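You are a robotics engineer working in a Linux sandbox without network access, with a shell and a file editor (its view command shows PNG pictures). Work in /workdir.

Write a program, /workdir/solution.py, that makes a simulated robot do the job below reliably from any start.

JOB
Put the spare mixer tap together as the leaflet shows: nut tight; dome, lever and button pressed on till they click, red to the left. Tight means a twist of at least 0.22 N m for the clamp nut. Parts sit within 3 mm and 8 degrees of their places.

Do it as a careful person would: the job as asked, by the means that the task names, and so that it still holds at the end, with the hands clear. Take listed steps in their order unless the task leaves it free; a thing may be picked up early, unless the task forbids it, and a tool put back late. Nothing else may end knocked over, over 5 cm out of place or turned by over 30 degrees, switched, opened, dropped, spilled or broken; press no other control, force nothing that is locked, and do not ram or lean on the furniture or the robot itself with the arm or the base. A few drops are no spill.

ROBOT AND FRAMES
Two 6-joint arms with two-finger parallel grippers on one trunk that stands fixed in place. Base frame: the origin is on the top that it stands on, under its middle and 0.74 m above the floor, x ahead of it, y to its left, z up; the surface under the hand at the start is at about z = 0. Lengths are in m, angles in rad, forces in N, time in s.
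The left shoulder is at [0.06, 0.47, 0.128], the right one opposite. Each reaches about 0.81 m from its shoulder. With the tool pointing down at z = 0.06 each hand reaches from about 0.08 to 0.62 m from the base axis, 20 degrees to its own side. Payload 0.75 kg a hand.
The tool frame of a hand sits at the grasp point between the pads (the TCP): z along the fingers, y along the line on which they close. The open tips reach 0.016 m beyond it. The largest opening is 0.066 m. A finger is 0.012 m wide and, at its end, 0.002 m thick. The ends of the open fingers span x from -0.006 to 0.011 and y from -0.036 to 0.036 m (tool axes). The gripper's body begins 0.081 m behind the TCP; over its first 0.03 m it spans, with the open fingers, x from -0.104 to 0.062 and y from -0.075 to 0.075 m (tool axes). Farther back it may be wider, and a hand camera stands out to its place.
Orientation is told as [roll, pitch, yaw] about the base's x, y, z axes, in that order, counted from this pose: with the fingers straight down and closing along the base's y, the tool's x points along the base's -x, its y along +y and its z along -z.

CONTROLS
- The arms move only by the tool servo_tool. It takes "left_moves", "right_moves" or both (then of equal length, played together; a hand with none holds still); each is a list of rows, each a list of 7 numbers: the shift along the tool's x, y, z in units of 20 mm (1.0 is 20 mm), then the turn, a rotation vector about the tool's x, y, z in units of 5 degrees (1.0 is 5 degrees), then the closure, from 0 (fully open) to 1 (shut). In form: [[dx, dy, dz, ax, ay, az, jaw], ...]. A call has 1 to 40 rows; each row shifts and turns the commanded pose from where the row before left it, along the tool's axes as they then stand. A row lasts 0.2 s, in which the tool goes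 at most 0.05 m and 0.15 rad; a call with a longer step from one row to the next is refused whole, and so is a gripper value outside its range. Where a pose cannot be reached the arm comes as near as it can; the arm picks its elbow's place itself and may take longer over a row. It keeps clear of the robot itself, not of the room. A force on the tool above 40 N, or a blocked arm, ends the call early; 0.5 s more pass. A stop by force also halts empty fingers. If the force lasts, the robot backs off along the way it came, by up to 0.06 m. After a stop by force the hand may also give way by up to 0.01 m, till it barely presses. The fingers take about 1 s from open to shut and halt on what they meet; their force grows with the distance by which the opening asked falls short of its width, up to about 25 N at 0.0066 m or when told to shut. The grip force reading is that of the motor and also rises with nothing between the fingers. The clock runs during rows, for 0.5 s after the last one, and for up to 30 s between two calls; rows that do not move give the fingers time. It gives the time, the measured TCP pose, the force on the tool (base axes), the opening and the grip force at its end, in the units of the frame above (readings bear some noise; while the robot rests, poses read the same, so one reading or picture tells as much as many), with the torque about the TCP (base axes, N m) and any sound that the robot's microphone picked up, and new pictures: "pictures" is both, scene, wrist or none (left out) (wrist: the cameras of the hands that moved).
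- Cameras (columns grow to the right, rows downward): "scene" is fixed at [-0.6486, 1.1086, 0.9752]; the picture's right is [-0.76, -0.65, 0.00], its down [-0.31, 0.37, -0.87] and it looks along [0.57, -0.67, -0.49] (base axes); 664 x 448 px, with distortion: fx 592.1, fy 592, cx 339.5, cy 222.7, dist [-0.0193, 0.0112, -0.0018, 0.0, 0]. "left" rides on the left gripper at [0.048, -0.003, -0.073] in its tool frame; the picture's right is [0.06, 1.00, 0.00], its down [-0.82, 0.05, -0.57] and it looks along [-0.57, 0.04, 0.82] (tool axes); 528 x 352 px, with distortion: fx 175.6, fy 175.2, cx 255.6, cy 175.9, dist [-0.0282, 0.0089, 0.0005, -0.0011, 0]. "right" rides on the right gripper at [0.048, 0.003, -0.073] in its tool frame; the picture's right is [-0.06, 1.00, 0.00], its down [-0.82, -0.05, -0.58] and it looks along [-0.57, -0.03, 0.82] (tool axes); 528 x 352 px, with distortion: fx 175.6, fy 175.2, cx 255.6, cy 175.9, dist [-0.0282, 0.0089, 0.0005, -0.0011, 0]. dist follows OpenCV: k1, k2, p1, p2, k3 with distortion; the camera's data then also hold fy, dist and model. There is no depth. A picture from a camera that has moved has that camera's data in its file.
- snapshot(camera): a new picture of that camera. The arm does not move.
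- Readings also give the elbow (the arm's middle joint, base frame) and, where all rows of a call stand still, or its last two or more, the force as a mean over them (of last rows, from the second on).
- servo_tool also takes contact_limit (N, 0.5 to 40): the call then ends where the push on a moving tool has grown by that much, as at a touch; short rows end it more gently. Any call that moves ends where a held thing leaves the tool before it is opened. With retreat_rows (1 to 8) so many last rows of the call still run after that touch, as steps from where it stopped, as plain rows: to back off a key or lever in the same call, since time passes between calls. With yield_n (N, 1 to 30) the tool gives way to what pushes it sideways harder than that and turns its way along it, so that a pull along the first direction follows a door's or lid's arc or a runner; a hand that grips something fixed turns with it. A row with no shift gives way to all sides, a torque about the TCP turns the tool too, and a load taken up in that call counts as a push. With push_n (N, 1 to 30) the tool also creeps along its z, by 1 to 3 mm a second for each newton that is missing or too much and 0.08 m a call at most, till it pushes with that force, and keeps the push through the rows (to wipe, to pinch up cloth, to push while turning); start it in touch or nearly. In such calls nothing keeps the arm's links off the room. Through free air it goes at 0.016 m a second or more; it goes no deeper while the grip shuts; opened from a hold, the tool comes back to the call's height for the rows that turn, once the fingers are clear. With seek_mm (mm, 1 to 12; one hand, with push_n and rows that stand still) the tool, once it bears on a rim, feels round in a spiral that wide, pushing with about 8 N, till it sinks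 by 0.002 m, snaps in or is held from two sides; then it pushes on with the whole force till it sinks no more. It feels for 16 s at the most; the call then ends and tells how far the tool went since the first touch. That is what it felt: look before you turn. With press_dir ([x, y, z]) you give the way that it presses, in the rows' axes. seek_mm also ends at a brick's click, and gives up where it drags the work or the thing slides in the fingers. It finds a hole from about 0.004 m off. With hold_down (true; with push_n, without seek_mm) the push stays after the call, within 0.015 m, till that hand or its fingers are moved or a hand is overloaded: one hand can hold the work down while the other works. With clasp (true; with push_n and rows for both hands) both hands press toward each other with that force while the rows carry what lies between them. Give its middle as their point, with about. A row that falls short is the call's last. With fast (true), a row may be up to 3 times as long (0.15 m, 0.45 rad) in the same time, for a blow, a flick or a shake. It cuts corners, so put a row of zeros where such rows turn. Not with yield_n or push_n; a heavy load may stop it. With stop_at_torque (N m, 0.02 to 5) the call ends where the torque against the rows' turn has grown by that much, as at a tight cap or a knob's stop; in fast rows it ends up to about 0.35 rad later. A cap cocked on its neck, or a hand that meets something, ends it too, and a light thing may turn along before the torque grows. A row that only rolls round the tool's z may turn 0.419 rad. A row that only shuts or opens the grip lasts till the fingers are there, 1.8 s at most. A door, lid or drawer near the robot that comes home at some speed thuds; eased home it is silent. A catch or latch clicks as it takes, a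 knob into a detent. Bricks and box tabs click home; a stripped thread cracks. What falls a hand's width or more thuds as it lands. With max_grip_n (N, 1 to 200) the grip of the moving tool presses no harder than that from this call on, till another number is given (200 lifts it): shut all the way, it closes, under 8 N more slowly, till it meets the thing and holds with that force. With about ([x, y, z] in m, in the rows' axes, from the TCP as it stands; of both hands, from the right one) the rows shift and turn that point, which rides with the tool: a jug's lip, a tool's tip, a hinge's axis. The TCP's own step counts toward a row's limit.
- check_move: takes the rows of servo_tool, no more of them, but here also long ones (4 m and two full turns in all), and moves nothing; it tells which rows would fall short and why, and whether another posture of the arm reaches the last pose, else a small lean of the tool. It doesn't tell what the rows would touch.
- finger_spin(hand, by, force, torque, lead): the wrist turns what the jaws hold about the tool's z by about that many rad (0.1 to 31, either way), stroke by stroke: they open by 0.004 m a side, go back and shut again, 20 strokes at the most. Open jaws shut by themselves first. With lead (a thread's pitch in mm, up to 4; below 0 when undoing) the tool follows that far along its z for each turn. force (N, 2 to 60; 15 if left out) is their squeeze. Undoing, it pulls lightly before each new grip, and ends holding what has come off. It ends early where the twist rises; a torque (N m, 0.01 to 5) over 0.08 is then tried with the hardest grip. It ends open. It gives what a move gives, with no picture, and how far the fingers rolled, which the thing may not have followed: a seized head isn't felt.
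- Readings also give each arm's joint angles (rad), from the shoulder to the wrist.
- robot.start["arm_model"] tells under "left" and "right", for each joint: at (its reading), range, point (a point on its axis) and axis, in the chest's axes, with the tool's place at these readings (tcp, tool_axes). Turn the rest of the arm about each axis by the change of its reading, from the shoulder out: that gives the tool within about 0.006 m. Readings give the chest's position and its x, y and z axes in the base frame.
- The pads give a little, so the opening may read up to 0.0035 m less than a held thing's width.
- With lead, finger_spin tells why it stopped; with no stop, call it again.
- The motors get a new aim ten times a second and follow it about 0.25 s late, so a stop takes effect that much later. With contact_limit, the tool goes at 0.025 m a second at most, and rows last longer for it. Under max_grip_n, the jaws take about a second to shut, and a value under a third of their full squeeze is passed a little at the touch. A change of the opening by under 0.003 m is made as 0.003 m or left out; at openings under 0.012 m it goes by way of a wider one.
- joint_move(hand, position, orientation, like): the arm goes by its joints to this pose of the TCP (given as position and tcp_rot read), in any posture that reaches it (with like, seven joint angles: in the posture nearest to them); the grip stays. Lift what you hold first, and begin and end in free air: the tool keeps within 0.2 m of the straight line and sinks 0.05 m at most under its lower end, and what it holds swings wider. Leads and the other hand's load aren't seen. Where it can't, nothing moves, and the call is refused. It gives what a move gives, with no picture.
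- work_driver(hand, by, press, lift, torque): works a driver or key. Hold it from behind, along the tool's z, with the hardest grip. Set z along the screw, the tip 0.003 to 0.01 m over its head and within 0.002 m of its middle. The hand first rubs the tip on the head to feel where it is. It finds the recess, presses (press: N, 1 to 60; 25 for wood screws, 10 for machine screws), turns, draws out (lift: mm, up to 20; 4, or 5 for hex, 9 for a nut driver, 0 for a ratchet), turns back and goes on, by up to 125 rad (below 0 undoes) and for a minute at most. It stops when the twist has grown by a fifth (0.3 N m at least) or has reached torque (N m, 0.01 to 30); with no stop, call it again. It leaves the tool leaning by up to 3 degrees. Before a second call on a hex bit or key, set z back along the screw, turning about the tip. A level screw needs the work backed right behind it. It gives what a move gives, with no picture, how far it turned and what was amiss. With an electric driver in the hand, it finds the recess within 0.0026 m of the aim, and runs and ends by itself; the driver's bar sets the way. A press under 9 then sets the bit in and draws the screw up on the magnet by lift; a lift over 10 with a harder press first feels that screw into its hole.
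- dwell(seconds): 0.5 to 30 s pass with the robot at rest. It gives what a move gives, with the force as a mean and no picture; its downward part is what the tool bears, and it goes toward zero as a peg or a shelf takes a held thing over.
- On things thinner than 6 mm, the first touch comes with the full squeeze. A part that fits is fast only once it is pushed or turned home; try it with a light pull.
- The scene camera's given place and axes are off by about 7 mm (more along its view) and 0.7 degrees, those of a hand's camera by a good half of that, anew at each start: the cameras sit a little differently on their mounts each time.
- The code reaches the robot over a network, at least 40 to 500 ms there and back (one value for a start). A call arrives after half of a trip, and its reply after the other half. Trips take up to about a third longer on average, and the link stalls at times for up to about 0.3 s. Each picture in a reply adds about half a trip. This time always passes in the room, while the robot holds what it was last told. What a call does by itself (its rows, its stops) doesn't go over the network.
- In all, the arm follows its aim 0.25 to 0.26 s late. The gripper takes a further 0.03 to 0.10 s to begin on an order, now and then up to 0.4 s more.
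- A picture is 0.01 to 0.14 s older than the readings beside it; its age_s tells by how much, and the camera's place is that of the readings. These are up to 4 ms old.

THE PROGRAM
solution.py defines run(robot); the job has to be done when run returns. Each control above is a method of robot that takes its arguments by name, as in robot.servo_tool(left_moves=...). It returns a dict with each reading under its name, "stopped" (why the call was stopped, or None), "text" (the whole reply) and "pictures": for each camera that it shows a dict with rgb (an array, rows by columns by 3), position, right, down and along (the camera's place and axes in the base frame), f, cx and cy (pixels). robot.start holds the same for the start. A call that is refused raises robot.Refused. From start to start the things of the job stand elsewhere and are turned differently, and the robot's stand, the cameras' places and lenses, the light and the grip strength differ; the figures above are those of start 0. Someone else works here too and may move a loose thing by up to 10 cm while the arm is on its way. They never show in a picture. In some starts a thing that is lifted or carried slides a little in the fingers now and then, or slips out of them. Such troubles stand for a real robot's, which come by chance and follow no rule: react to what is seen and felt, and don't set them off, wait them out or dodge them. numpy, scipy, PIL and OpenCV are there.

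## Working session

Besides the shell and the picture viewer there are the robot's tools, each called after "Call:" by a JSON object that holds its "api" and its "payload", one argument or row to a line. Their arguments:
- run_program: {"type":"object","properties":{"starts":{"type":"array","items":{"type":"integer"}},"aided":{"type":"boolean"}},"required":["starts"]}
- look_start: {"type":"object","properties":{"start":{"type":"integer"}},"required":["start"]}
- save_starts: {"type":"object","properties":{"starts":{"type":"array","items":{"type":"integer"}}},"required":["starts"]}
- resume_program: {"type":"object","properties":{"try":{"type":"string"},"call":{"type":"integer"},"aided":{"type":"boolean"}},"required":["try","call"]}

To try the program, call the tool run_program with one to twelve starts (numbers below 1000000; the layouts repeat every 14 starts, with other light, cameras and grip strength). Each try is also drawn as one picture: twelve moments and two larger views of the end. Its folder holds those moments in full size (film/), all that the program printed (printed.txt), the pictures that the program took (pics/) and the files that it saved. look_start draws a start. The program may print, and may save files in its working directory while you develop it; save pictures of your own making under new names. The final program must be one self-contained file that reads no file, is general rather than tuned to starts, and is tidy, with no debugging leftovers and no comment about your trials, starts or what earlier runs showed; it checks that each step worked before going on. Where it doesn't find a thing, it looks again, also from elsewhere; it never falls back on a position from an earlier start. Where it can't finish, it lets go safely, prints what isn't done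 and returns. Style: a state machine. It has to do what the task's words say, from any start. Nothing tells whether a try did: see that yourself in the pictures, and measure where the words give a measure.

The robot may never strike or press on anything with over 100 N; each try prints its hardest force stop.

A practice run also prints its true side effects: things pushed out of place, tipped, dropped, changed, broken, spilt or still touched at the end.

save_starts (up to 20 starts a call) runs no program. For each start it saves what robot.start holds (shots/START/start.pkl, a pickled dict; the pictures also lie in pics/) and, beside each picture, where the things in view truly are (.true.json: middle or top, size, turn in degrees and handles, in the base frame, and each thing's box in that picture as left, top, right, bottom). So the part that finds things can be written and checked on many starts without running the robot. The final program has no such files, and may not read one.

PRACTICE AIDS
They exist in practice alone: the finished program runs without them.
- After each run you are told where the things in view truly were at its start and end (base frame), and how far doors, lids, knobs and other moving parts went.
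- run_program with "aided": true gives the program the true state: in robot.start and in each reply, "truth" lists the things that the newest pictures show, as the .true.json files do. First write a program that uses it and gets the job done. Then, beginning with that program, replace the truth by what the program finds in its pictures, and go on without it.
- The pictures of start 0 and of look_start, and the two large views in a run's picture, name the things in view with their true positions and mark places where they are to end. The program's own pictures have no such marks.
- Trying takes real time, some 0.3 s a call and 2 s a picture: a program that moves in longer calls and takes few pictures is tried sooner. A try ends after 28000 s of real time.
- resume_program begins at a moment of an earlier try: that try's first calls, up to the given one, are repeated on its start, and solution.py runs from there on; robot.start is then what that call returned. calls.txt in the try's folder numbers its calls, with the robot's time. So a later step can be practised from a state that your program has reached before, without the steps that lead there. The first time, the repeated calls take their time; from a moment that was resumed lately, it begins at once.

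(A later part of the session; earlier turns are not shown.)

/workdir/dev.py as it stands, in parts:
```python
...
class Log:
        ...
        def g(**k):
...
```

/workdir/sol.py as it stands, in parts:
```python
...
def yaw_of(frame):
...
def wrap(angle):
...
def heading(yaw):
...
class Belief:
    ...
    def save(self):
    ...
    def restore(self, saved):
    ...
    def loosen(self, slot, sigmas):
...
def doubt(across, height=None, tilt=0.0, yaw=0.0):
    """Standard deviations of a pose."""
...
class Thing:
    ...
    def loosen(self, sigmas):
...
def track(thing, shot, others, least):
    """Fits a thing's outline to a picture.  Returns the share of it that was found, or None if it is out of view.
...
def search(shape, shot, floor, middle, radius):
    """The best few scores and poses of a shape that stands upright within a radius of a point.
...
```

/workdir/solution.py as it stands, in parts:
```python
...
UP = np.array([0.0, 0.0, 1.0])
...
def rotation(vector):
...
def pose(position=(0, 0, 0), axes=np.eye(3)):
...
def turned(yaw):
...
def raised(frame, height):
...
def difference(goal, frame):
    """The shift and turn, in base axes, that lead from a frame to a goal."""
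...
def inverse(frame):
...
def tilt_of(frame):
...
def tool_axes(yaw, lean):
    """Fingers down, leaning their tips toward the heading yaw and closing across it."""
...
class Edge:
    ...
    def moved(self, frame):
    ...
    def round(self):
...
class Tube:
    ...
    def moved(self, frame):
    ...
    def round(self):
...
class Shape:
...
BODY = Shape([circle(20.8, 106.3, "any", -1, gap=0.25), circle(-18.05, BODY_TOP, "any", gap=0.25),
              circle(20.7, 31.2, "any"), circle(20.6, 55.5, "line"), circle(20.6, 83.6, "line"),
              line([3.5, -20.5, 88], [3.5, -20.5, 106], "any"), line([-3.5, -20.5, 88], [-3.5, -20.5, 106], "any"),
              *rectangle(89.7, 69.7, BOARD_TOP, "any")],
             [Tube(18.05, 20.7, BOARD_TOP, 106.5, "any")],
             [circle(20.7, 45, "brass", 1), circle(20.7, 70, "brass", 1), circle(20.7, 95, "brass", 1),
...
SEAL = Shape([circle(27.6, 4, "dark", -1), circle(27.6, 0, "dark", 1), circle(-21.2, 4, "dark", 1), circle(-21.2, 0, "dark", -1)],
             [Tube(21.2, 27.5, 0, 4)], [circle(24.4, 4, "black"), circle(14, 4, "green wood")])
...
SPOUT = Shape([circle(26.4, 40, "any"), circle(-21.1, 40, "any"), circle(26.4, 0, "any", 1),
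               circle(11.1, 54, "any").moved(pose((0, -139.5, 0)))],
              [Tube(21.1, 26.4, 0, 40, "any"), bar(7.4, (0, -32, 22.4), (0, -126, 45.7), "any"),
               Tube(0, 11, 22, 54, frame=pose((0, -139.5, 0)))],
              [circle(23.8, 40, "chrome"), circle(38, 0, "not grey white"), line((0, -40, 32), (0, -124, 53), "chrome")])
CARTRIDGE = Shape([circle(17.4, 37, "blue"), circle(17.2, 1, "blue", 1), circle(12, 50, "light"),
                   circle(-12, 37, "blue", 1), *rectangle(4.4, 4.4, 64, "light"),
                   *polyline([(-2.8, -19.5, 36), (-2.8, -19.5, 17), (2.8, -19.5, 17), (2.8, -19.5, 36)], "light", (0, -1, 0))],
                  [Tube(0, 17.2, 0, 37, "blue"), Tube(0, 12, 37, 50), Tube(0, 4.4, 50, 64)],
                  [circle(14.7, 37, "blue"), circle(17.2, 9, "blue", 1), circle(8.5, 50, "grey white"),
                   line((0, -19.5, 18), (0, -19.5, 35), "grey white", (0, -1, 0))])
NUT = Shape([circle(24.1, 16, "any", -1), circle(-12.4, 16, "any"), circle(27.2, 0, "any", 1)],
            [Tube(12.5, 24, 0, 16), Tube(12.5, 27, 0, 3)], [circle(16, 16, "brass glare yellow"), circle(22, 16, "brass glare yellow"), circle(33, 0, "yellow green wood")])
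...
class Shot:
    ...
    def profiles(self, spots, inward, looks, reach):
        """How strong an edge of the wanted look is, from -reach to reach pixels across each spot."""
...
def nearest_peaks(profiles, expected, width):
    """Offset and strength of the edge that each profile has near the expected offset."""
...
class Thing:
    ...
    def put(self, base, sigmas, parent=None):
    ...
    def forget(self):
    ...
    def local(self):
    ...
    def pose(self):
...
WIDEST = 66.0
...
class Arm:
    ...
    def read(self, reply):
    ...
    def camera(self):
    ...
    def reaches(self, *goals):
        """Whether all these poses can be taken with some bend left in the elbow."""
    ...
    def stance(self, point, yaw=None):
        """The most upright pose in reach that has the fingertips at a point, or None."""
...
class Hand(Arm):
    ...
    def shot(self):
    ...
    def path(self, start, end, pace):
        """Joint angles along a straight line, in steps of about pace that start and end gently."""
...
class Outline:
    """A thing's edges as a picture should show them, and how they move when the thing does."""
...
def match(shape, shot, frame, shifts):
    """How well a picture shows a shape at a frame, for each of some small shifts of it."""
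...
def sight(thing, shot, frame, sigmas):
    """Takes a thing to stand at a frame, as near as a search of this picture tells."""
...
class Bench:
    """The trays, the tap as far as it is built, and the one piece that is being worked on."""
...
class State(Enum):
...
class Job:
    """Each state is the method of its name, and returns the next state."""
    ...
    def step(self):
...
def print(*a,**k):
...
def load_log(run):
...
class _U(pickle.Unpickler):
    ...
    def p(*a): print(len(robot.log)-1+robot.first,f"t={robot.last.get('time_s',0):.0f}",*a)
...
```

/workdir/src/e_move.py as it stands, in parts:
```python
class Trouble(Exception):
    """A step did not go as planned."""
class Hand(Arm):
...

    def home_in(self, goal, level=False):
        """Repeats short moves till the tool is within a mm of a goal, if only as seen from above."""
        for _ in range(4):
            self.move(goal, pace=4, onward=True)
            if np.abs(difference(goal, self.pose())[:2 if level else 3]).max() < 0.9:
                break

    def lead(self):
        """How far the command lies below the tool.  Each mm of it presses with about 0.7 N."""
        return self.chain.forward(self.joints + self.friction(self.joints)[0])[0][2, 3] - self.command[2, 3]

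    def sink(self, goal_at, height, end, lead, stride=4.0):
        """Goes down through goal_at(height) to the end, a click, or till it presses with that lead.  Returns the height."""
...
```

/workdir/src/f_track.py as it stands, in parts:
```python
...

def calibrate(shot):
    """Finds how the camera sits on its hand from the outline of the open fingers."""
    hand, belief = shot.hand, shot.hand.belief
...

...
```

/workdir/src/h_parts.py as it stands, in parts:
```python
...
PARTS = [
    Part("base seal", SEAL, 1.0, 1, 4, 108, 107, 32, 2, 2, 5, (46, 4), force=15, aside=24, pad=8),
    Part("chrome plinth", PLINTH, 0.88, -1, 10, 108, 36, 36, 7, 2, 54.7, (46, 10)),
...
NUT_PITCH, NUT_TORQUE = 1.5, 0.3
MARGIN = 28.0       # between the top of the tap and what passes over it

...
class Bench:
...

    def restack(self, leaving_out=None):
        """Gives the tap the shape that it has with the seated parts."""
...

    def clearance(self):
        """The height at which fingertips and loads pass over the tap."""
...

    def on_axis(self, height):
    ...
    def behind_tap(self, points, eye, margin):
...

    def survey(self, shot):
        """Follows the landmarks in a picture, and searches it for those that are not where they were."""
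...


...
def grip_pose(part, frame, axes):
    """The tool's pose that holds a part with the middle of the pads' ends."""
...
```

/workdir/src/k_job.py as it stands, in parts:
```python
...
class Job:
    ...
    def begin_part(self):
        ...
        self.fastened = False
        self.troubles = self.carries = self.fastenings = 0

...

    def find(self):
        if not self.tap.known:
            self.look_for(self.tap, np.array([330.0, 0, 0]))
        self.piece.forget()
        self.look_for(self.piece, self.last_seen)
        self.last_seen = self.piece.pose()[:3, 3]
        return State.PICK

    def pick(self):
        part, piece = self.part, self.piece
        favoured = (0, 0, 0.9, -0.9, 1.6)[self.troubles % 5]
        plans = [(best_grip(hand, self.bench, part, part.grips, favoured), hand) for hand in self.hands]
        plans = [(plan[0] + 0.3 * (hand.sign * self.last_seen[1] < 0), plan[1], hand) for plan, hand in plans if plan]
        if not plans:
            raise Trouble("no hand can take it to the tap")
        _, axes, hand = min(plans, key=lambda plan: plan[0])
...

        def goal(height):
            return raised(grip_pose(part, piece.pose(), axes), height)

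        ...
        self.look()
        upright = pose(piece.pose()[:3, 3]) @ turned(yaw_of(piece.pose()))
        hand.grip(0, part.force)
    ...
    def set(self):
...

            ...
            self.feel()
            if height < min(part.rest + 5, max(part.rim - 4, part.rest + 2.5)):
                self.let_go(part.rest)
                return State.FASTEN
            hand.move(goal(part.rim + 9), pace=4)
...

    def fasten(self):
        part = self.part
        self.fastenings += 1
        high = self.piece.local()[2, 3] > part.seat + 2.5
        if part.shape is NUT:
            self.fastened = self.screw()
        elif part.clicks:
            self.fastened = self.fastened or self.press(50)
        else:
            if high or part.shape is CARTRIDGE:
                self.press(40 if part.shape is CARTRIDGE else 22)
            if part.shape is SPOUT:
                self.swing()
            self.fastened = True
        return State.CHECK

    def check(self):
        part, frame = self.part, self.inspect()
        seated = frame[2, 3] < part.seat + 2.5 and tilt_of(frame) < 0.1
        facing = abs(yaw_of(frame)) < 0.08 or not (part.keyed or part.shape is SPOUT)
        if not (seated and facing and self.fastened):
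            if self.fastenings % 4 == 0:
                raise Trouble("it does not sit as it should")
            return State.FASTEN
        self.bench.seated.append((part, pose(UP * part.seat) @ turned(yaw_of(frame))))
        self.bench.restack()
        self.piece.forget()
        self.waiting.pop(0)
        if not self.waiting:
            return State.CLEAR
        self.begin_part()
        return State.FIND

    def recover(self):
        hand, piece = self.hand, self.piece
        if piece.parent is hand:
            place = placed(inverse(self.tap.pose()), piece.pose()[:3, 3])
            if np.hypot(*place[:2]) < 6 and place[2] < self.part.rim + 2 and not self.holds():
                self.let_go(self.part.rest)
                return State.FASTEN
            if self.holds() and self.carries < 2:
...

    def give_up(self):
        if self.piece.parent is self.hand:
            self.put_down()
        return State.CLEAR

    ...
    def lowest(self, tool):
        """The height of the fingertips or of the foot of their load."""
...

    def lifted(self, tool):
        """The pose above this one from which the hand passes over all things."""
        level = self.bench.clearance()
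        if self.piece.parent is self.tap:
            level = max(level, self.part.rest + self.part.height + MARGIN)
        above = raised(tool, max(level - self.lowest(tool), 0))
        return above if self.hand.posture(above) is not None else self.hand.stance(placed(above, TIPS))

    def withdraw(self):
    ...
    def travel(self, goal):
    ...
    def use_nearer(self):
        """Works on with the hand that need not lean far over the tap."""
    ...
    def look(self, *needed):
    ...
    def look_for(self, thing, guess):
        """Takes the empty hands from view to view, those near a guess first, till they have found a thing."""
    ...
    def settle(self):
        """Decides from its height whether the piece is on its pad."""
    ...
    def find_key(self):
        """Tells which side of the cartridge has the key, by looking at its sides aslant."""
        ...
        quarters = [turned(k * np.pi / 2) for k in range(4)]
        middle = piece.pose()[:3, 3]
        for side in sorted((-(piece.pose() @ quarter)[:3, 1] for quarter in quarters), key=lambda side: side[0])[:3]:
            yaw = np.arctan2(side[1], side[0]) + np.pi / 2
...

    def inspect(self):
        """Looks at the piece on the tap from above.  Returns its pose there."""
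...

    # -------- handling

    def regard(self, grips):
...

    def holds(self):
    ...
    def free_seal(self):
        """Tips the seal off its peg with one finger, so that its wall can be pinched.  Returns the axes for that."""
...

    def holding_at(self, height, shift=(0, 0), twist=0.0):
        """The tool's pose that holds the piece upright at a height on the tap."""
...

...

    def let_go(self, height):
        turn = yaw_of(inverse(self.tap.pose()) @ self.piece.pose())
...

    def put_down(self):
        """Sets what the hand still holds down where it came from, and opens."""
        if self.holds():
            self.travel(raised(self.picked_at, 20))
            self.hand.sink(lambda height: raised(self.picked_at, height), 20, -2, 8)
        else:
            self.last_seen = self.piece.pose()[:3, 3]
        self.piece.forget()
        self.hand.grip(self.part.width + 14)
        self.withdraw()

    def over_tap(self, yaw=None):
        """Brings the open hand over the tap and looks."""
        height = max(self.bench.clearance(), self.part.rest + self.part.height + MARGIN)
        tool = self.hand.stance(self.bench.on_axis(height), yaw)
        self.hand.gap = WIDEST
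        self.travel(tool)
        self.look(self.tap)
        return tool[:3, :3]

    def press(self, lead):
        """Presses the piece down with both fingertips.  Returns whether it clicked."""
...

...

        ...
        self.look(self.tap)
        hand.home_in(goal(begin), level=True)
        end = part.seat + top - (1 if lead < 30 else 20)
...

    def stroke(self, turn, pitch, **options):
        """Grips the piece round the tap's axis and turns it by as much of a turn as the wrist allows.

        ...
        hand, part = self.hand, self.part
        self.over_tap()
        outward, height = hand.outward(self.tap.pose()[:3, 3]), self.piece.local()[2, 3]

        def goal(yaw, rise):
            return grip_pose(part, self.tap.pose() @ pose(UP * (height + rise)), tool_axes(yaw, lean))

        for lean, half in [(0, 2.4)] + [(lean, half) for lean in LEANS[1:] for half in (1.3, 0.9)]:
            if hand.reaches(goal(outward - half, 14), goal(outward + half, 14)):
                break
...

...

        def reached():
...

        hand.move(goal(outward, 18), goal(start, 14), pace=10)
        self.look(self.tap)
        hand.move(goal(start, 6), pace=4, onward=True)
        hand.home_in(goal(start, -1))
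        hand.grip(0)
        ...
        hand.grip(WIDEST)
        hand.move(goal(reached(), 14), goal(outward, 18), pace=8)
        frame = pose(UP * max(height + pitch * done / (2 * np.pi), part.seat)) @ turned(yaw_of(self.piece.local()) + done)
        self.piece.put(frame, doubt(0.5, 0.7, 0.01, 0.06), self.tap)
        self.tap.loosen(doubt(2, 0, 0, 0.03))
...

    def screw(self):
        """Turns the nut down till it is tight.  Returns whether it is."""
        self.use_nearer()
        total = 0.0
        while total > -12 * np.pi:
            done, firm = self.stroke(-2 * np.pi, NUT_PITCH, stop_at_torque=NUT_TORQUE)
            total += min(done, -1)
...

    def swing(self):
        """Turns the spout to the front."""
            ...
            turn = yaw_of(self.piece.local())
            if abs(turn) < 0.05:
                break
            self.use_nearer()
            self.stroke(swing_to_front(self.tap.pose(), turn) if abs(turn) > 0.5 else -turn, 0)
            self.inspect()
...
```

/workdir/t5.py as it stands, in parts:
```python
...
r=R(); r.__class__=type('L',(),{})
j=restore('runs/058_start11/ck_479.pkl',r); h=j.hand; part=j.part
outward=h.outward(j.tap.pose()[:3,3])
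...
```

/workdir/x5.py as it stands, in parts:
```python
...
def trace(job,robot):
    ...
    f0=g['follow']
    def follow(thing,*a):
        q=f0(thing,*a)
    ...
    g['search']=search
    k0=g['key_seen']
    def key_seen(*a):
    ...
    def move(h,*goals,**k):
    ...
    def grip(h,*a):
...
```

```bash
cd /workdir && cp solution.py bak/solution_058.py && cat > replay.py <<'E'
"""replay(module, run, ck, until): runs the job of a module on the logged replies of a run"""
import numpy as np
class End(Exception): pass
class Fake:
    class Refused(Exception): pass
    def __init__(s,L,i,until): s.L=L; s.i=i; s.until=until; s.start=L[0][2]
    def servo_tool(s,**k):
        s.i+=1
        if s.i>=min(len(s.L),s.until): raise End
        s.last=s.L[s.i][2]; return s.last
def replay(M,run,until=9999,hook=None):
    L=M.load_log(run); r=Fake(L,0,until); job=M.Job(r)
    if hook: hook(job,r)
    try:
        while job.state is not M.State.DONE: job.step()
    except End: pass
    return job
E
cat > t6.py <<'E'
import sys; sys.path.insert(0,'bak'); import solution_058 as M; from replay import *; import collections
M.print=lambda *a:0
S=collections.defaultdict(list)
def hook(job,r):
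    u0=M.Bench.update
    def update(b,shot):
        f=u0(b,shot); t=b.tap
        if f[t] is not None and np.linalg.norm((shot.hand.pose()-t.pose())[:2,3])<40:
            o=M.Outline(t,shot,b.things); off,st=M.nearest_peaks(shot.profiles(o.spots,o.inward,o.looks,4),np.zeros(len(o.spots)),1.); ok=(st>3)&(abs(off)<.8)
            for k in np.unique(o.number):
                m=o.number==k; p=o.points[m]; key=('flank' if k>=len(t.shape.edges) else 'edge',round(np.hypot(*p[:,:2].T).mean(),1) if np.hypot(*p[:,:2].T).mean()<30 else 99,round(p[:,2].mean()/(8 if k>=len(t.shape.edges) else 1))*(8 if k>=len(t.shape.edges) else 1),str(o.looks[m][0]))
                S[len(b.seated),key].append((m.sum(),ok[m].sum(),off[m][st[m]>3].sum()))
        return f
    M.Bench.update=update
replay(M,'runs/058_start11',480,hook)
for n in range(7):
    print(n,end=': ')
    for (k,key),v in sorted(S.items()):
        v=np.array(v).sum(0); tot=sum(sum(x[0] for x in w) for (kk,_),w in S.items() if kk==n)
        if k==n and v[0]>.025*tot: print('%s r%s z%s %.0f%%:%.2f'%(key[0][0],key[1],key[2],100*v[0]/tot,v[1]/v[0]),end='  ')
    print()
E
time OMP_NUM_THREADS=1 python3 t6.py
```

```text
0: e r18.1 z108 14%:0.63  e r20.6 z56 6%:0.70  e r20.6 z84 6%:0.58  e r20.7 z31 7%:0.91  e r20.8 z106 11%:0.59  e r99 z30 39%:0.98  f r20.7 z56 3%:0.52  f r20.7 z72 4%:0.73  f r20.7 z88 3%:0.95  
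1: e r18.0 z108 3%:0.29  e r18.1 z108 8%:0.45  e r20.6 z56 8%:0.23  e r20.6 z84 6%:0.73  e r20.7 z31 6%:0.81  e r20.8 z106 10%:0.77  e r21.2 z36 5%:0.96  e r27.6 z32 6%:1.00  e r27.6 z36 4%:0.97  e r99 z30 27%:0.96  f r20.7 z48 4%:0.90  f r20.7 z56 3%:0.91  f r20.7 z72 8%:0.83  
2: e r18.0 z108 5%:0.63  e r18.1 z108 5%:0.85  e r20.6 z56 7%:0.76  e r20.6 z84 7%:0.85  e r20.8 z106 7%:0.26  e r21.4 z46 6%:0.50  e r27.6 z32 7%:0.22  e r27.6 z46 12%:0.40  e r99 z30 24%:0.91  f r20.7 z64 6%:0.68  f r20.7 z72 6%:0.74  
3: e r18.1 z108 9%:0.68  e r20.6 z56 5%:0.73  e r20.6 z84 4%:0.78  e r20.8 z106 7%:0.43  e r21.2 z51 6%:0.77  e r26.4 z51 10%:0.46  e r27.6 z32 5%:0.37  e r27.6 z46 11%:0.59  e r99 z30 26%:0.95  f r20.7 z64 4%:0.62  f r20.7 z72 3%:0.81  f r20.7 z96 3%:0.93  
4: e r18.1 z108 6%:0.77  e r20.8 z106 6%:0.42  e r21.1 z91 4%:0.31  e r26.4 z51 6%:0.88  e r26.4 z51 7%:0.89  e r26.4 z91 8%:0.30  e r27.6 z32 6%:0.71  e r27.6 z46 8%:0.50  e r99 z30 21%:0.78  e r99 z105 3%:0.49  f r26.4 z72 10%:0.70  f r99 z88 7%:0.19  
5: e r18.1 z108 4%:0.59  e r21.2 z96 5%:0.92  e r26.4 z51 5%:0.68  e r26.4 z51 5%:0.62  e r26.4 z91 6%:0.60  e r26.4 z96 10%:0.81  e r27.6 z32 5%:0.70  e r27.6 z46 6%:0.46  e r99 z30 14%:0.86  e r99 z105 6%:0.37  f r20.7 z88 5%:0.60  f r26.4 z72 8%:0.49  f r99 z80 7%:0.38  f r99 z88 7%:0.23  
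6: e r4.7 z138 5%:0.80  e r12.0 z124 7%:0.85  e r26.4 z51 6%:0.76  e r26.4 z51 7%:0.71  e r26.4 z91 5%:0.63  e r26.4 z96 3%:0.31  e r27.6 z32 6%:0.56  e r27.6 z46 8%:0.50  e r99 z30 21%:0.74  e r99 z105 5%:0.38  f r26.4 z64 3%:0.51  f r26.4 z72 5%:0.48  f r99 z80 8%:0.24  f r99 z88 8%:0.50  
real	0m33.810s
user	0m32.951s
sys	0m0.470s
```

```bash
cd /workdir && cat > t7.py <<'E'
import sys; sys.path.insert(0,'bak'); import solution_058 as M; from replay import *; import collections
M.print=lambda *a:0
S=collections.defaultdict(list); rnd=np.random.default_rng(0); cnt=[0]
def hook(job,r):
    u0=M.Bench.update
    def update(b,shot):
        f=u0(b,shot); t=b.tap
        if f[t] is not None and np.linalg.norm((shot.hand.pose()-t.pose())[:2,3])<40:
            cnt[0]+=1
            if cnt[0]%2: return f
            sv=b.belief.save(); base=t.base; n=len(b.seated)
            for k in range(3):
                t.base=M.pose(M.heading(rnd.uniform(0,7))*rnd.uniform(20,100))@base
                for j,sig in enumerate((2,4,10)):
                    t.loosen(M.doubt(sig,0,0,.012*sig)); S[j].append(M.track(t,shot,b.things,9) or 0); b.belief.restore(sv)
            t.base=base
            if b.piece.parent is not b.piece and n>0 and cnt[0]%4==0 and b.piece.parent is not shot.hand:
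                f2=M.search(t.shape,shot,lambda p:0*p[:,0],np.array([340.,0,0]),500)
                print(n,[(round(float(s),2),int(np.linalg.norm((p-t.pose())[:2,3])),int(np.degrees(M.wrap(M.yaw_of(p)-M.yaw_of(t.pose()))))) for s,p in f2])
        return f
    M.Bench.update=update
replay(M,'runs/058_start11',480,hook)
for j in S: print(j,len(S[j]),np.percentile(S[j],[50,90,97,100]).round(2))
E
time OMP_NUM_THREADS=1 python3 t7.py
```

```text
1 []
3 [(0.49, 138, 6), (0.45, 154, -45), (0.43, 171, -28)]
4 [(0.89, 1, 1), (0.5, 359, 27), (0.47, 401, -161)]
5 [(0.75, 0, 0), (0.58, 330, 17), (0.32, 420, 179)]
6 []
6 []
6 []
6 []
6 []
0 111 [0.2  0.29 0.33 0.4 ]
1 111 [0.21 0.32 0.37 0.4 ]
2 111 [0.23 0.38 0.67 0.87]
real	0m55.593s
user	0m53.547s
sys	0m0.912s
```

```bash
cd /workdir && python3 - <<'E'
def sub(p,*pairs):
    s=open(p).read()
    for a,b in zip(pairs[::2],pairs[1::2]):
        assert s.count(a)==1,(p,a,s.count(a)); s=s.replace(a,b)
    open(p,'w').write(s)
open('sub.py','w').write('''def sub(p,*pairs):
    s=open(p).read()
    for a,b in zip(pairs[::2],pairs[1::2]):
        assert s.count(a)==1,(p,a,s.count(a)); s=s.replace(a,b)
    open(p,'w').write(s)
def between(p,a,b,new):
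    s=open(p).read(); assert s.count(a)==1,(a,s.count(a)); i=s.index(a); j=s.index(b,i+1) if b else len(s); open(p,'w').write(s[:i]+new+s[j:])
''')
from sub import *
between('src/f_track.py','def follow(','def calibrate','''def follow(thing, shot, others, least, slips):
    """Tracks a thing where it should be and, if it fits badly, as if it had slipped a little or a lot."""
    belief = thing.belief
    before = belief.save()
    share = track(thing, shot, others, least)
    best = belief.save()
    for slip, enough in zip(slips, (0.8, least + 0.05)):
        if share is None or share >= enough:
            break
        belief.restore(before)
        thing.loosen(slip)
        needed = max(share, least) + 0.1
        loose = track(thing, shot, others, needed) or 0
        if loose >= needed:
            share, best = loose, belief.save()
    belief.restore(best)
    return share


''')
between('src/e_move.py','    def home_in','    def lead','''    def home_in(self, goal, leeway=0.9):
        """Repeats short moves till the tool is within a mm of a goal as seen from above, and within a leeway in height."""
        for _ in range(5):
            self.move(goal, pace=4, onward=True)
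            if (np.abs(difference(goal, self.pose())[:3]) < [0.9, 0.9, leeway]).all():
                break

''')
sub('src/h_parts.py','32, 2, 2, 5, (46, 4)','32, 2, 4.5, 5, (46, 4)',
'''MARGIN = 28.0''','''SPOUT_DROOP = pose(axes=rotation([0.025, 0, 0]))        # on the tap, under the weight of its arm
MARGIN = 28.0''')
between('src/h_parts.py','    def restack','    def clearance','''    def restack(self, seated):
        """Gives the tap the shape that it has with these parts on it."""
        shapes = [part.shape.moved(frame) for part, frame in seated]
        self.tap.shape = replace(sum(shapes, BODY), paints=[BODY.paints[-1], shapes[-1].paints[0]]) if shapes else BODY
        self.tap.score = 0.5 if shapes else 0.8

''')
between('src/h_parts.py','    def update','    def survey','''    def slips(self, thing):
        """How a thing may have moved unnoticed: a little, and a lot."""
        if thing.parent is self.tap:
            return doubt(0, 1.5, 0.005, 0.06), doubt(1.5, 5, 0.12, 0.15)
        if thing.parent:
            return doubt(1.5, 1.5, 0.05, 0.05), doubt(4, 4, 0.15, 0.15)
        return doubt(4, 0, 0, 0.05), doubt(8, 4, 0.2, 0.12) if thing is self.piece else doubt(10, 0, 0, 0.12)

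    def update(self, shot):
        """Follows all things in a picture.  Returns for each whether it was found, or None if it was out of view."""
        found = dict.fromkeys(self.things)
        for thing in self.things:
            if thing.known and np.linalg.norm(thing.pose()[:3, 3] - shot.hand.camera()[:3, 3]) < 480:
                least = 0.55 if thing in self.trays else 0.45
                share = follow(thing, shot, self.things, least, self.slips(thing))
                found[thing] = None if share is None else share >= least
        return found

    def spot(self, thing, shot, pad=0.0):
        """Searches a picture for a thing.  Returns whether it was found."""
        is_piece = thing is self.piece
        saved, base = self.belief.save(), thing.base

        def floor(points):
            return self.floor(points) + pad if is_piece else np.zeros(len(points))

        for score, frame in search(thing.shape, shot, floor, np.array([340.0, 0, 0]), 500):
            if score < thing.score or is_piece and self.behind_tap(frame[None, :3, 3], shot.hand.camera()[:3, 3], 3):
                continue
            sight(thing, shot, frame, doubt(0, 0.3 + 0.6 * pad, 0.003))
            if (track(thing, shot, self.things, 0.55) or 0) >= 0.55:
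                return True
            self.belief.restore(saved)
            thing.base = base
        return False

    def spot_on_tap(self, part, shot, turn):
        """Searches a picture for the piece at any height on the tap.  Returns whether it was found."""
        piece, saved, fits = self.piece, self.belief.save(), []
        paint = Shape([], part.shape.tubes, part.shape.paints[:1])
        for height in np.arange(part.seat, part.rim + 4, 4):
            self.belief.restore(saved)
            piece.put(pose(UP * height) @ turned(turn), doubt(2 if height > part.rim - 4 else 0.5, 2, 0.04, 0.15), self.tap)
            share = track(piece, shot, self.things, 0) or 0
            hidden = Shape([], self.tap.shape.tubes, []).moved(inverse(piece.local()))
            if piece.local()[2, 3] > part.seat - 2.5:
                fits.append((share + match(paint + hidden, shot, piece.pose(), np.zeros((1, 3)))[0], piece.base, self.belief.save()))
        score, piece.base, best = max(fits, key=lambda fit: fit[0], default=(0, None, saved))
        self.belief.restore(best if score > 0.75 else saved)
        if score <= 0.75:
            piece.forget()
        return score

''')
p='src/k_job.py'
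sub(p,'''        self.troubles = self.carries = self.fastenings = 0''','''        self.troubles = self.carries = 0''')
between(p,'    def find(self)','    def pick','''    def find(self):
        if not self.tap.known:
            self.look_for(self.tap, np.array([330.0, 0, 0]))
        self.piece.forget()
        try:
            self.look_for(self.piece, self.last_seen)
        except Trouble:
            if self.carries and self.is_on_tap():
                return State.FASTEN
            self.troubles += 3
            raise
        self.last_seen = self.piece.pose()[:3, 3]
        return State.PICK

''')
between(p,'        def goal(height):\n            return raised(grip_pose','        upright = pose(piece','''        def goal(gap):
            """The open hand with a gap between its tips and the piece."""
            return raised(grip_pose(part, piece.pose(), axes), over + min(gap, 15)) @ pose(-UP * max(gap - 15, 0))

        self.travel(goal(100))
        self.look(piece)
        if part.shape is CARTRIDGE:
            self.find_key()
            axes = self.regard(part.grips)
            self.travel(goal(100))
        hand.move(goal(45))
        self.look(piece)
        if part.pad and tilt_of(piece.pose()) < 0.1:
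            self.settle()
        if part.shape is SEAL:
            axes = self.free_seal()
        hand.move(goal(12), pace=10)
        self.look(piece)
        hand.move(goal(4), pace=4, onward=True)
        hand.home_in(goal(-over), 2.5 if part.pad else 1.2)
        self.look()
''')
sub(p,'''            if height < min(part.rest + 5, max(part.rim - 4, part.rest + 2.5)):
                self.let_go(part.rest)
''','''            if height < min(part.rest + 4, max(part.rim - 4, part.rest + 2.5)):
                self.let_go()
''')
between(p,'    def fasten(self)','    def give_up','''    def fasten(self):
        part = self.part
        if part.shape is NUT:
            self.fastened = self.screw()
        elif part.clicks:
            self.fastened = self.fastened or self.press(50)
        else:
            if part.rest > part.seat or not self.is_seated():
                self.press(42 if part.rest > part.seat else 22)
            if part.shape is SPOUT:
                self.swing()
            self.fastened = True
        return State.CHECK

    def check(self):
        part, bench = self.part, self.bench
        self.inspect()
        turn = yaw_of(self.piece.local())
        if not self.is_seated():
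            raise Trouble("it is not down in its place")
        if not self.fastened:
            raise Trouble("it is not fast")
        if abs(turn) > 0.1 and (part.keyed or part.shape is SPOUT):
            raise Trouble("it does not face the front")
        bench.seated.append((part, self.resting(part.seat, turn)))
        bench.restack(bench.seated)
        self.piece.forget()
        self.waiting.pop(0)
        if not self.waiting:
            return State.CLEAR
        self.begin_part()
        return State.FIND

    def recover(self):
        hand, piece = self.hand, self.piece
        if piece.parent is hand and self.holds():
            if self.carries < 2:
                return State.CARRY
            self.put_down()
        if piece.known:
            self.last_seen = piece.pose()[:3, 3]
        at_tap = piece.parent and np.hypot(*(self.last_seen - self.tap.pose()[:3, 3])[:2]) < 45
        if piece.parent is hand:
            piece.forget()
        hand.grip(hand.opening + 14)
        self.withdraw()
        return State.FASTEN if at_tap and self.is_on_tap() else State.FIND

''')
between(p,'    def inspect','    # -------- handling','''    def view_tap(self):
        """Looks at the tap aslant.  Returns the picture and what was found in it."""
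        for _ in range(2):
            above = self.bench.on_axis(self.level())
            self.withdraw()
            self.hand.gap = WIDEST
            self.travel(self.hand.stance(above - 70 * heading(self.hand.outward(above))))
            self.tap.loosen(doubt(1.5, 0, 0, 0.015))
            shot = self.hand.shot()
            found = self.bench.update(shot)
            if found[self.tap]:
                return shot, found
            self.look_for(self.tap, above)
        raise Trouble("the tap is not seen")

    def inspect(self):
        if not self.view_tap()[1][self.piece]:
            raise Trouble("it is not seen on the tap")

    def is_on_tap(self):
        shot, found = self.view_tap()
        return found[self.piece] or self.bench.spot_on_tap(self.part, shot, self.turn) > 0.75

    def is_seated(self):
        frame = self.piece.local()
        return frame[2, 3] < self.part.seat + 3 and tilt_of(frame) < 0.12

''')
sub(p,'''    def lifted(self, tool):
        """The pose above this one from which the hand passes over all things."""
        level = self.bench.clearance()
        if self.piece.parent is self.tap:
            level = max(level, self.part.rest + self.part.height + MARGIN)
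        above = raised(tool, max(level - self.lowest(tool), 0))
''','''    def level(self):
        """The height at which the hand passes over all things."""
        top = self.part.rest + self.part.height if self.piece.parent is self.tap else 0
        return max(self.bench.clearance(), top + MARGIN)

    def lifted(self, tool):
        above = raised(tool, max(self.level() - self.lowest(tool), 0))
''')
between(p,'        middle = piece.pose()[:3, 3]\n        tray_yaw','    def holding_at','''        middle, normal = piece.pose()[:3, 3], piece.pose()[:3, 2]
        tray_yaw = yaw_of(self.bench.trays[0].pose()) if self.bench.trays[0].known else 0
        yaw = tray_yaw + np.round((hand.outward(middle) - tray_yaw) / (np.pi / 6)) * np.pi / 6
        side, axes = heading(yaw - np.pi / 2), tool_axes(yaw, 0) @ rotation([-np.pi / 6, 0, 0])

        def finger_at(radius, height):
            return pose(piece.pose()[:3, 3] + radius * side + UP * height - axes @ [3, -12, 16.5], axes)

        if tilt_of(piece.pose()) > 0.1:
            yaw = np.arctan2(normal[1], normal[0]) - np.pi / 2
        elif middle[2] > self.bench.floor(middle[None])[0] + 4:
            hand.gap = 24
            for step, pace in (((45, 38), 30), ((34, 10), 8)):
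                hand.move(finger_at(*step), pace=pace)
                self.look(piece)
            for step in ((30, -4), (23.5, -4.5)):
                hand.move(finger_at(*step), pace=3, onward=True)
            hand.move(finger_at(23.5, 1), finger_at(18, 6), pace=2, onward=True)
            hand.move(finger_at(24, 8), finger_at(26, 23), pace=4)
            piece.put(pose(piece.pose()[:3, 3] - 7.5 * side, rotation(0.27 * np.cross(side, UP))), doubt(2, 1.5, 0.07))
        hand.gap = 20
        return self.regard([(yaw - yaw_of(piece.pose()), 0)])

    def resting(self, height, turn):
        """The piece's pose on the tap when it is let go."""
        return pose(UP * height) @ turned(turn) @ (SPOUT_DROOP if self.part.shape is SPOUT else np.eye(4))

''')
between(p,'    def let_go','    def put_down','''    def let_go(self):
        part, turn = self.part, yaw_of(inverse(self.tap.pose()) @ self.piece.pose())
        self.hand.grip(part.width + (9 if part.shape is SEAL else 14))
        sigmas = doubt(1, 1.5, 0.1) if part.shape is SEAL else doubt(0.3, 1.5, 0.006, 0.05)
        self.piece.put(self.resting(part.rest, turn), sigmas, self.tap)
        self.inspect()

''')
between(p,'        if self.holds():\n            self.travel(raised(self.picked_at','    def press','''        self.travel(raised(self.picked_at, 20))
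        self.hand.sink(lambda height: raised(self.picked_at, height), 20, -2, 8)
        self.piece.forget()
        self.hand.grip(self.part.width + 14)
        self.withdraw()

    def over_tap(self, yaw=None):
        """Brings the open hand over the tap and looks.  Returns the tool's axes."""
        tool = self.hand.stance(self.bench.on_axis(self.level()), yaw)
        self.hand.gap = WIDEST
        self.travel(tool)
        self.look(self.tap)
        return tool[:3, :3]

''')
sub(p,'''        if self.piece.parent is self.hand:
            self.put_down()''','''        if self.piece.parent is self.hand and self.holds():
            self.put_down()''')
between(p,'        hand.home_in(goal(begin), level=True)','    def stroke','''        hand.home_in(goal(begin), 4)
        height = hand.sink(goal, begin, part.seat + top - 12, lead, 10 if part.clicks and self.troubles else 4)
        hand.move(goal(begin + 9), pace=10)
        stuck = height - top > part.seat + 3
        piece.put(self.resting(height - top if stuck else part.seat, yaw_of(piece.local())),
                  doubt(0.3, 3, 0.15, 0.02) if stuck else doubt(0.3, 1.5, 0.006, 0.02), self.tap)
        return hand.clicks > clicks

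''')
sub(p,'''    def stroke(self, turn, pitch, **options):''','''    def stroke(self, turn, rise, pitch, **options):''',
'''        self.over_tap()
        outward, height = hand.outward(self.tap.pose()[:3, 3]), self.piece.local()[2, 3]

        def goal(yaw, rise):
            return grip_pose(part, self.tap.pose() @ pose(UP * (height + rise)), tool_axes(yaw, lean))
''','''        outward, height = hand.outward(self.tap.pose()[:3, 3]), self.piece.local()[2, 3]

        def goal(yaw, above):
            return grip_pose(part, self.tap.pose() @ pose(UP * (height + rise + above)), tool_axes(yaw, lean))
''','''hand.reaches(goal(outward - half, 14), goal(outward + half, 14))''','''hand.reaches(*(goal(outward + roll, 14) for roll in (-half, 0, half)))''',
'''        hand.move(goal(outward, 18), goal(start, 14), pace=10)''','''        hand.move(goal(outward, 14), goal(start, 14), pace=10)''',
'''        hand.home_in(goal(start, -1))''','''        hand.home_in(goal(start, 0), 2.2)''',
'''goal(reached(), 14), goal(outward, 18), pace=8''','''goal(reached(), 14), goal(outward, 14), pace=8''',
'''        frame = pose(UP * max(height + pitch * done / (2 * np.pi), part.seat)) @ turned(yaw_of(self.piece.local()) + done)
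        self.piece.put(frame, doubt(0.5, 0.7, 0.01, 0.06), self.tap)''','''        frame = self.resting(max(height + pitch * done / (2 * np.pi), part.seat), yaw_of(self.piece.local()) + done)
        self.piece.put(frame, doubt(0.3, 0.5, 0.006, 0.06), self.tap)''',
'''        total = 0.0
''','''        self.over_tap()
        total = 0.0
''','''self.stroke(-2 * np.pi, NUT_PITCH''','''self.stroke(-2 * np.pi, 1.5, NUT_PITCH''',
'''            if abs(turn) < 0.05:
                break
            self.use_nearer()
''','''            if abs(turn) < 0.035:
                break
            self.use_nearer()
            self.over_tap()
''','''else -turn, 0)''','''else -turn, -2, 0)''')
sub('x5.py','''    k0=g['key_seen']''','''    o0=Bench.spot_on_tap
    def spot_on_tap(b,*a):
        r=o0(b,*a); p('ON TAP? %.2f'%r,b.piece.local()[:3,3] if b.piece.known else ''); return r
    Bench.spot_on_tap=spot_on_tap
    k0=g['key_seen']''')
E
cat > sm.sh <<'E'
#!/bin/bash
# summary of runs: sm.sh 059
for d in /workdir/runs/$1_start*; do echo "## ${d##*start}: $(grep '== END' $d/log.txt | cut -d' ' -f1,2,5,6) | $(awk '/ == /{n=$1} /^[a-zT]/{print n": "$0}' $d/log.txt | sed 's/stopped in row [0-9]* //; s/; the commanded.*//; s/ where it should be//' | cut -c1-90 | head -${2:-6} | tr '\n' ';')"; done
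E
chmod +x sm.sh; ./build.sh dev.py x5.py; python3 -c "import solution"; cp solution.py bak/solution_059.py
```

```text
(no output)
```

Call:
{"api": "run_program", "payload": {
  "starts": [0,3,11,5],
  "aided": true
}}

```text
start 0: the program ran to its end; ended at 1048 s after 597 calls; force stops 1, the hardest at 40 N; side effects: none; picture: runs/059_start0/film.png
truly, at the start (base frame, m): tap body middle [0.352, -0.004, 0.054], turned -153.0 degrees; base seal middle [0.241, 0.176, 0.014], turned -89.0 degrees; chrome plinth middle [0.249, -0.229, 0.009], turned -91.0 degrees; bearing ring middle [0.329, 0.177, 0.015], turned -89.0 degrees; swivel spout middle [0.36, 0.266, 0.033], turned -89.0 degrees; bearing ring middle [0.417, 0.179, 0.015], turned -89.0 degrees; tap cartridge middle [0.422, -0.32, 0.036], turned -91.0 degrees; clamp nut middle [0.337, -0.23, 0.012], turned -91.0 degrees; chrome dome middle [0.425, -0.232, 0.015], turned -91.0 degrees; tap lever middle [0.288, -0.318, 0.018], turned -91.0 degrees; index button middle [0.2, 0.373, 0.006], turned -87.0 degrees; green tray middle [0.328, 0.221, 0.013], turned -89.0 degrees; yellow tray middle [0.336, -0.274, 0.006], turned -91.0 degrees; tap leaflet middle [0.607, 0.014, 0.133], turned -90.0 degrees
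truly, at the end (base frame, m): tap body middle [0.352, -0.004, 0.054], turned -153.0 degrees; base seal middle [0.352, -0.004, 0.034], turned -108.0 degrees; chrome plinth middle [0.352, -0.005, 0.041], turned -92.0 degrees; bearing ring middle [0.352, -0.004, 0.094], turned -101.0 degrees; swivel spout middle [0.323, 0.052, 0.079], turned -153.0 degrees; bearing ring middle [0.353, -0.004, 0.049], turned -154.0 degrees; tap cartridge middle [0.352, -0.003, 0.106], turned -153.0 degrees; clamp nut middle [0.275, -0.253, 0.012], turned -92.0 degrees; chrome dome middle [0.425, -0.232, 0.015], turned -91.0 degrees; tap lever middle [0.288, -0.318, 0.018], turned -91.0 degrees; yellow tray middle [0.336, -0.274, 0.006], turned -91.0 degrees; green tray middle [0.328, 0.222, 0.013], turned -89.0 degrees; yellow tea towel middle [0.288, -0.587, 0.028], its own corners [[0.285, -0.63, 0.001], [0.256, -0.708, 0.001], [0.338, -0.592, 0.001], [0.334, -0.453, 0.001]], 19% lying open

start 3: the program ran to its end; ended at 1217 s after 629 calls; force stops 1, the hardest at 40 N; side effects: none; picture: runs/059_start3/film.png
truly, at the start (base frame, m): tap body middle [0.282, 0.0, 0.054], turned -130.0 degrees; base seal middle [0.252, 0.191, 0.014], turned -90.0 degrees; chrome plinth middle [0.252, -0.221, 0.009], turned -90.0 degrees; bearing ring middle [0.34, 0.191, 0.015], turned -90.0 degrees; swivel spout middle [0.372, 0.279, 0.033], turned -90.0 degrees; bearing ring middle [0.428, 0.191, 0.015], turned -90.0 degrees; tap cartridge middle [0.427, -0.309, 0.036], turned -90.0 degrees; clamp nut middle [0.34, -0.221, 0.012], turned -90.0 degrees; chrome dome middle [0.428, -0.221, 0.015], turned -90.0 degrees; tap lever middle [0.292, -0.309, 0.018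], turned -90.0 degrees; index button middle [0.271, 0.378, 0.006], turned 40.0 degrees; green tray middle [0.34, 0.235, 0.013], turned -90.0 degrees; yellow tray middle [0.34, -0.265, 0.006], turned -90.0 degrees; tap leaflet middle [0.606, -0.002, 0.133], turned -87.0 degrees
truly, at the end (base frame, m): tap body middle [0.285, 0.0, 0.054], turned -129.0 degrees; chrome plinth middle [0.284, 0.0, 0.041], turned -69.0 degrees; bearing ring middle [0.284, 0.0, 0.094], turned -156.0 degrees; swivel spout middle [0.235, 0.039, 0.079], turned -128.0 degrees; bearing ring middle [0.285, 0.0, 0.049], turned -124.0 degrees; chrome dome middle [0.285, 0.0, 0.111], turned -56.0 degrees; tap lever middle [0.26, 0.021, 0.137], turned -129.0 degrees; index button middle [0.285, 0.001, 0.151], turned -128.0 degrees; yellow tray middle [0.34, -0.265, 0.006], turned -90.0 degrees; green tray middle [0.339, 0.235, 0.013], turned -90.0 degrees; yellow tea towel middle [0.288, -0.587, 0.028], its own corners [[0.285, -0.63, 0.001], [0.256, -0.708, 0.001], [0.338, -0.592, 0.001], [0.334, -0.453, 0.001]], 19% lying open

start 11: the program ran to its end; ended at 653 s after 296 calls; force stops 0; side effects: none; picture: runs/059_start11/film.png
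truly, at the start (base frame, m): tap body middle [0.397, -0.018, 0.054], turned 70.0 degrees; base seal middle [0.262, 0.172, 0.014], turned -82.0 degrees; chrome plinth middle [0.251, -0.212, 0.009], turned -94.0 degrees; bearing ring middle [0.349, 0.184, 0.015], turned -82.0 degrees; swivel spout middle [0.369, 0.276, 0.033], turned -82.0 degrees; bearing ring middle [0.436, 0.196, 0.015], turned -82.0 degrees; tap cartridge middle [0.419, -0.311, 0.036], turned -94.0 degrees; clamp nut middle [0.338, -0.218, 0.012], turned -94.0 degrees; chrome dome middle [0.426, -0.223, 0.015], turned -94.0 degrees; tap lever middle [0.285, -0.303, 0.018], turned -94.0 degrees; index button middle [0.214, 0.25, 0.01], turned -9.0 degrees; yellow tray middle [0.336, -0.262, 0.006], turned -94.0 degrees; green tray middle [0.343, 0.228, 0.013], turned -82.0 degrees; tap leaflet middle [0.616, -0.016, 0.133], turned -90.0 degrees; yellow tea towel middle [0.288, -0.587, 0.028], its own corners [[0.285, -0.63, 0.001], [0.256, -0.708, 0.001], [0.338, -0.592, 0.001], [0.334, -0.453, 0.001]], 19% lying open
truly, at the end (base frame, m): tap body middle [0.396, -0.019, 0.054], turned 70.0 degrees; base seal middle [0.399, -0.018, 0.104], turned -160.0 degrees; chrome plinth middle [0.251, -0.212, 0.009], turned -94.0 degrees; swivel spout middle [0.369, 0.276, 0.033], turned -82.0 degrees; bearing ring middle [0.436, 0.196, 0.015], turned -82.0 degrees; tap cartridge middle [0.419, -0.311, 0.036], turned -94.0 degrees; clamp nut middle [0.338, -0.218, 0.012], turned -94.0 degrees; chrome dome middle [0.426, -0.223, 0.015], turned -94.0 degrees; tap lever middle [0.285, -0.302, 0.018], turned -94.0 degrees; yellow tray middle [0.336, -0.262, 0.006], turned -94.0 degrees; green tray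 middle [0.343, 0.228, 0.013], turned -82.0 degrees; yellow tea towel middle [0.288, -0.587, 0.028], its own corners [[0.285, -0.63, 0.001], [0.256, -0.708, 0.001], [0.338, -0.592, 0.001], [0.334, -0.453, 0.001]], 19% lying open

start 5: the program ran to its end; ended at 670 s after 329 calls; force stops 1, the hardest at 40 N; side effects: none; picture: runs/059_start5/film.png
truly, at the start (base frame, m): tap body middle [0.294, -0.041, 0.054], turned 3.0 degrees; base seal middle [0.256, 0.189, 0.014], turned -88.0 degrees; chrome plinth middle [0.253, -0.223, 0.009], turned -87.0 degrees; bearing ring middle [0.344, 0.192, 0.015], turned -88.0 degrees; swivel spout middle [0.373, 0.281, 0.033], turned -88.0 degrees; bearing ring middle [0.432, 0.195, 0.015], turned -88.0 degrees; tap cartridge middle [0.432, -0.301, 0.036], turned -87.0 degrees; clamp nut middle [0.341, -0.218, 0.012], turned -87.0 degrees; chrome dome middle [0.429, -0.213, 0.015], turned -87.0 degrees; tap lever middle [0.298, -0.309, 0.018], turned -87.0 degrees; index button middle [0.217, 0.272, 0.01], turned 145.0 degrees; green tray middle [0.343, 0.236, 0.013], turned -88.0 degrees; yellow tray middle [0.343, -0.262, 0.006], turned -87.0 degrees; tap leaflet middle [0.603, -0.001, 0.133], turned -90.0 degrees
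truly, at the end (base frame, m): tap body middle [0.294, -0.04, 0.054], turned 3.0 degrees; base seal middle [0.294, -0.039, 0.034], turned -100.0 degrees; chrome plinth middle [0.294, -0.04, 0.041], turned -70.0 degrees; bearing ring middle [0.334, 0.2, 0.015], turned -87.0 degrees; swivel spout middle [0.361, 0.289, 0.033], turned -87.0 degrees; bearing ring middle [0.443, 0.187, 0.013], turned 48.0 degrees; tap cartridge middle [0.432, -0.301, 0.036], turned -87.0 degrees; clamp nut middle [0.341, -0.218, 0.012], turned -87.0 degrees; chrome dome middle [0.429, -0.213, 0.015], turned -87.0 degrees; tap lever middle [0.298, -0.309, 0.018], turned -87.0 degrees; index button middle [0.205, 0.277, 0.01], turned 147.0 degrees; green tray middle [0.332, 0.243, 0.013], turned -87.0 degrees; yellow tray middle [0.343, -0.262, 0.006], turned -87.0 degrees; yellow tea towel middle [0.288, -0.587, 0.028], its own corners [[0.285, -0.63, 0.001], [0.256, -0.708, 0.001], [0.338, -0.592, 0.001], [0.334, -0.452, 0.001]], 19% lying open
```

```bash
cd /workdir; ./sm.sh 059
```

```text
## 0: 597 t=1048 waiting 4 | 167: lower bearing ring, set: the lower bearing ring is not seen;238: lower bearing ring, carry: the lower bearing ring is not seen;491: clamp nut, carry: the tap is out of reach with this grip;491: clamp nut, carry: the tap is out of reach with this grip;522: clamp nut, carry: the tap is out of reach with this grip;522: clamp nut, carry: the tap is out of reach with this grip;
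## 11: 296 t=653 waiting 10 | 71: base seal, check: it is not seen on the tap;148: base seal, set: it is not seen on the tap;171: base seal, find: the base seal is nowhere to be seen;233: base seal, find: the base seal is nowhere to be seen;
## 3: 629 t=1217 waiting 0 | 224: upper bearing ring, set: the upper bearing ring is not seen;257: upper bearing ring, carry: the upper bearing ring is not seen;
## 5: 329 t=670 waiting 8 | 140: lower bearing ring, set: the lower bearing ring is not seen;222: lower bearing ring, carry: the lower bearing ring is not seen;234: lower bearing ring, pick: the fingers do not hold it;262: lower bearing ring, carry: the tap is out of reach with this grip;262: lower bearing ring, carry: the tap is out of reach with this grip;286: lower bearing ring, carry: the tap is out of reach with this grip;
```

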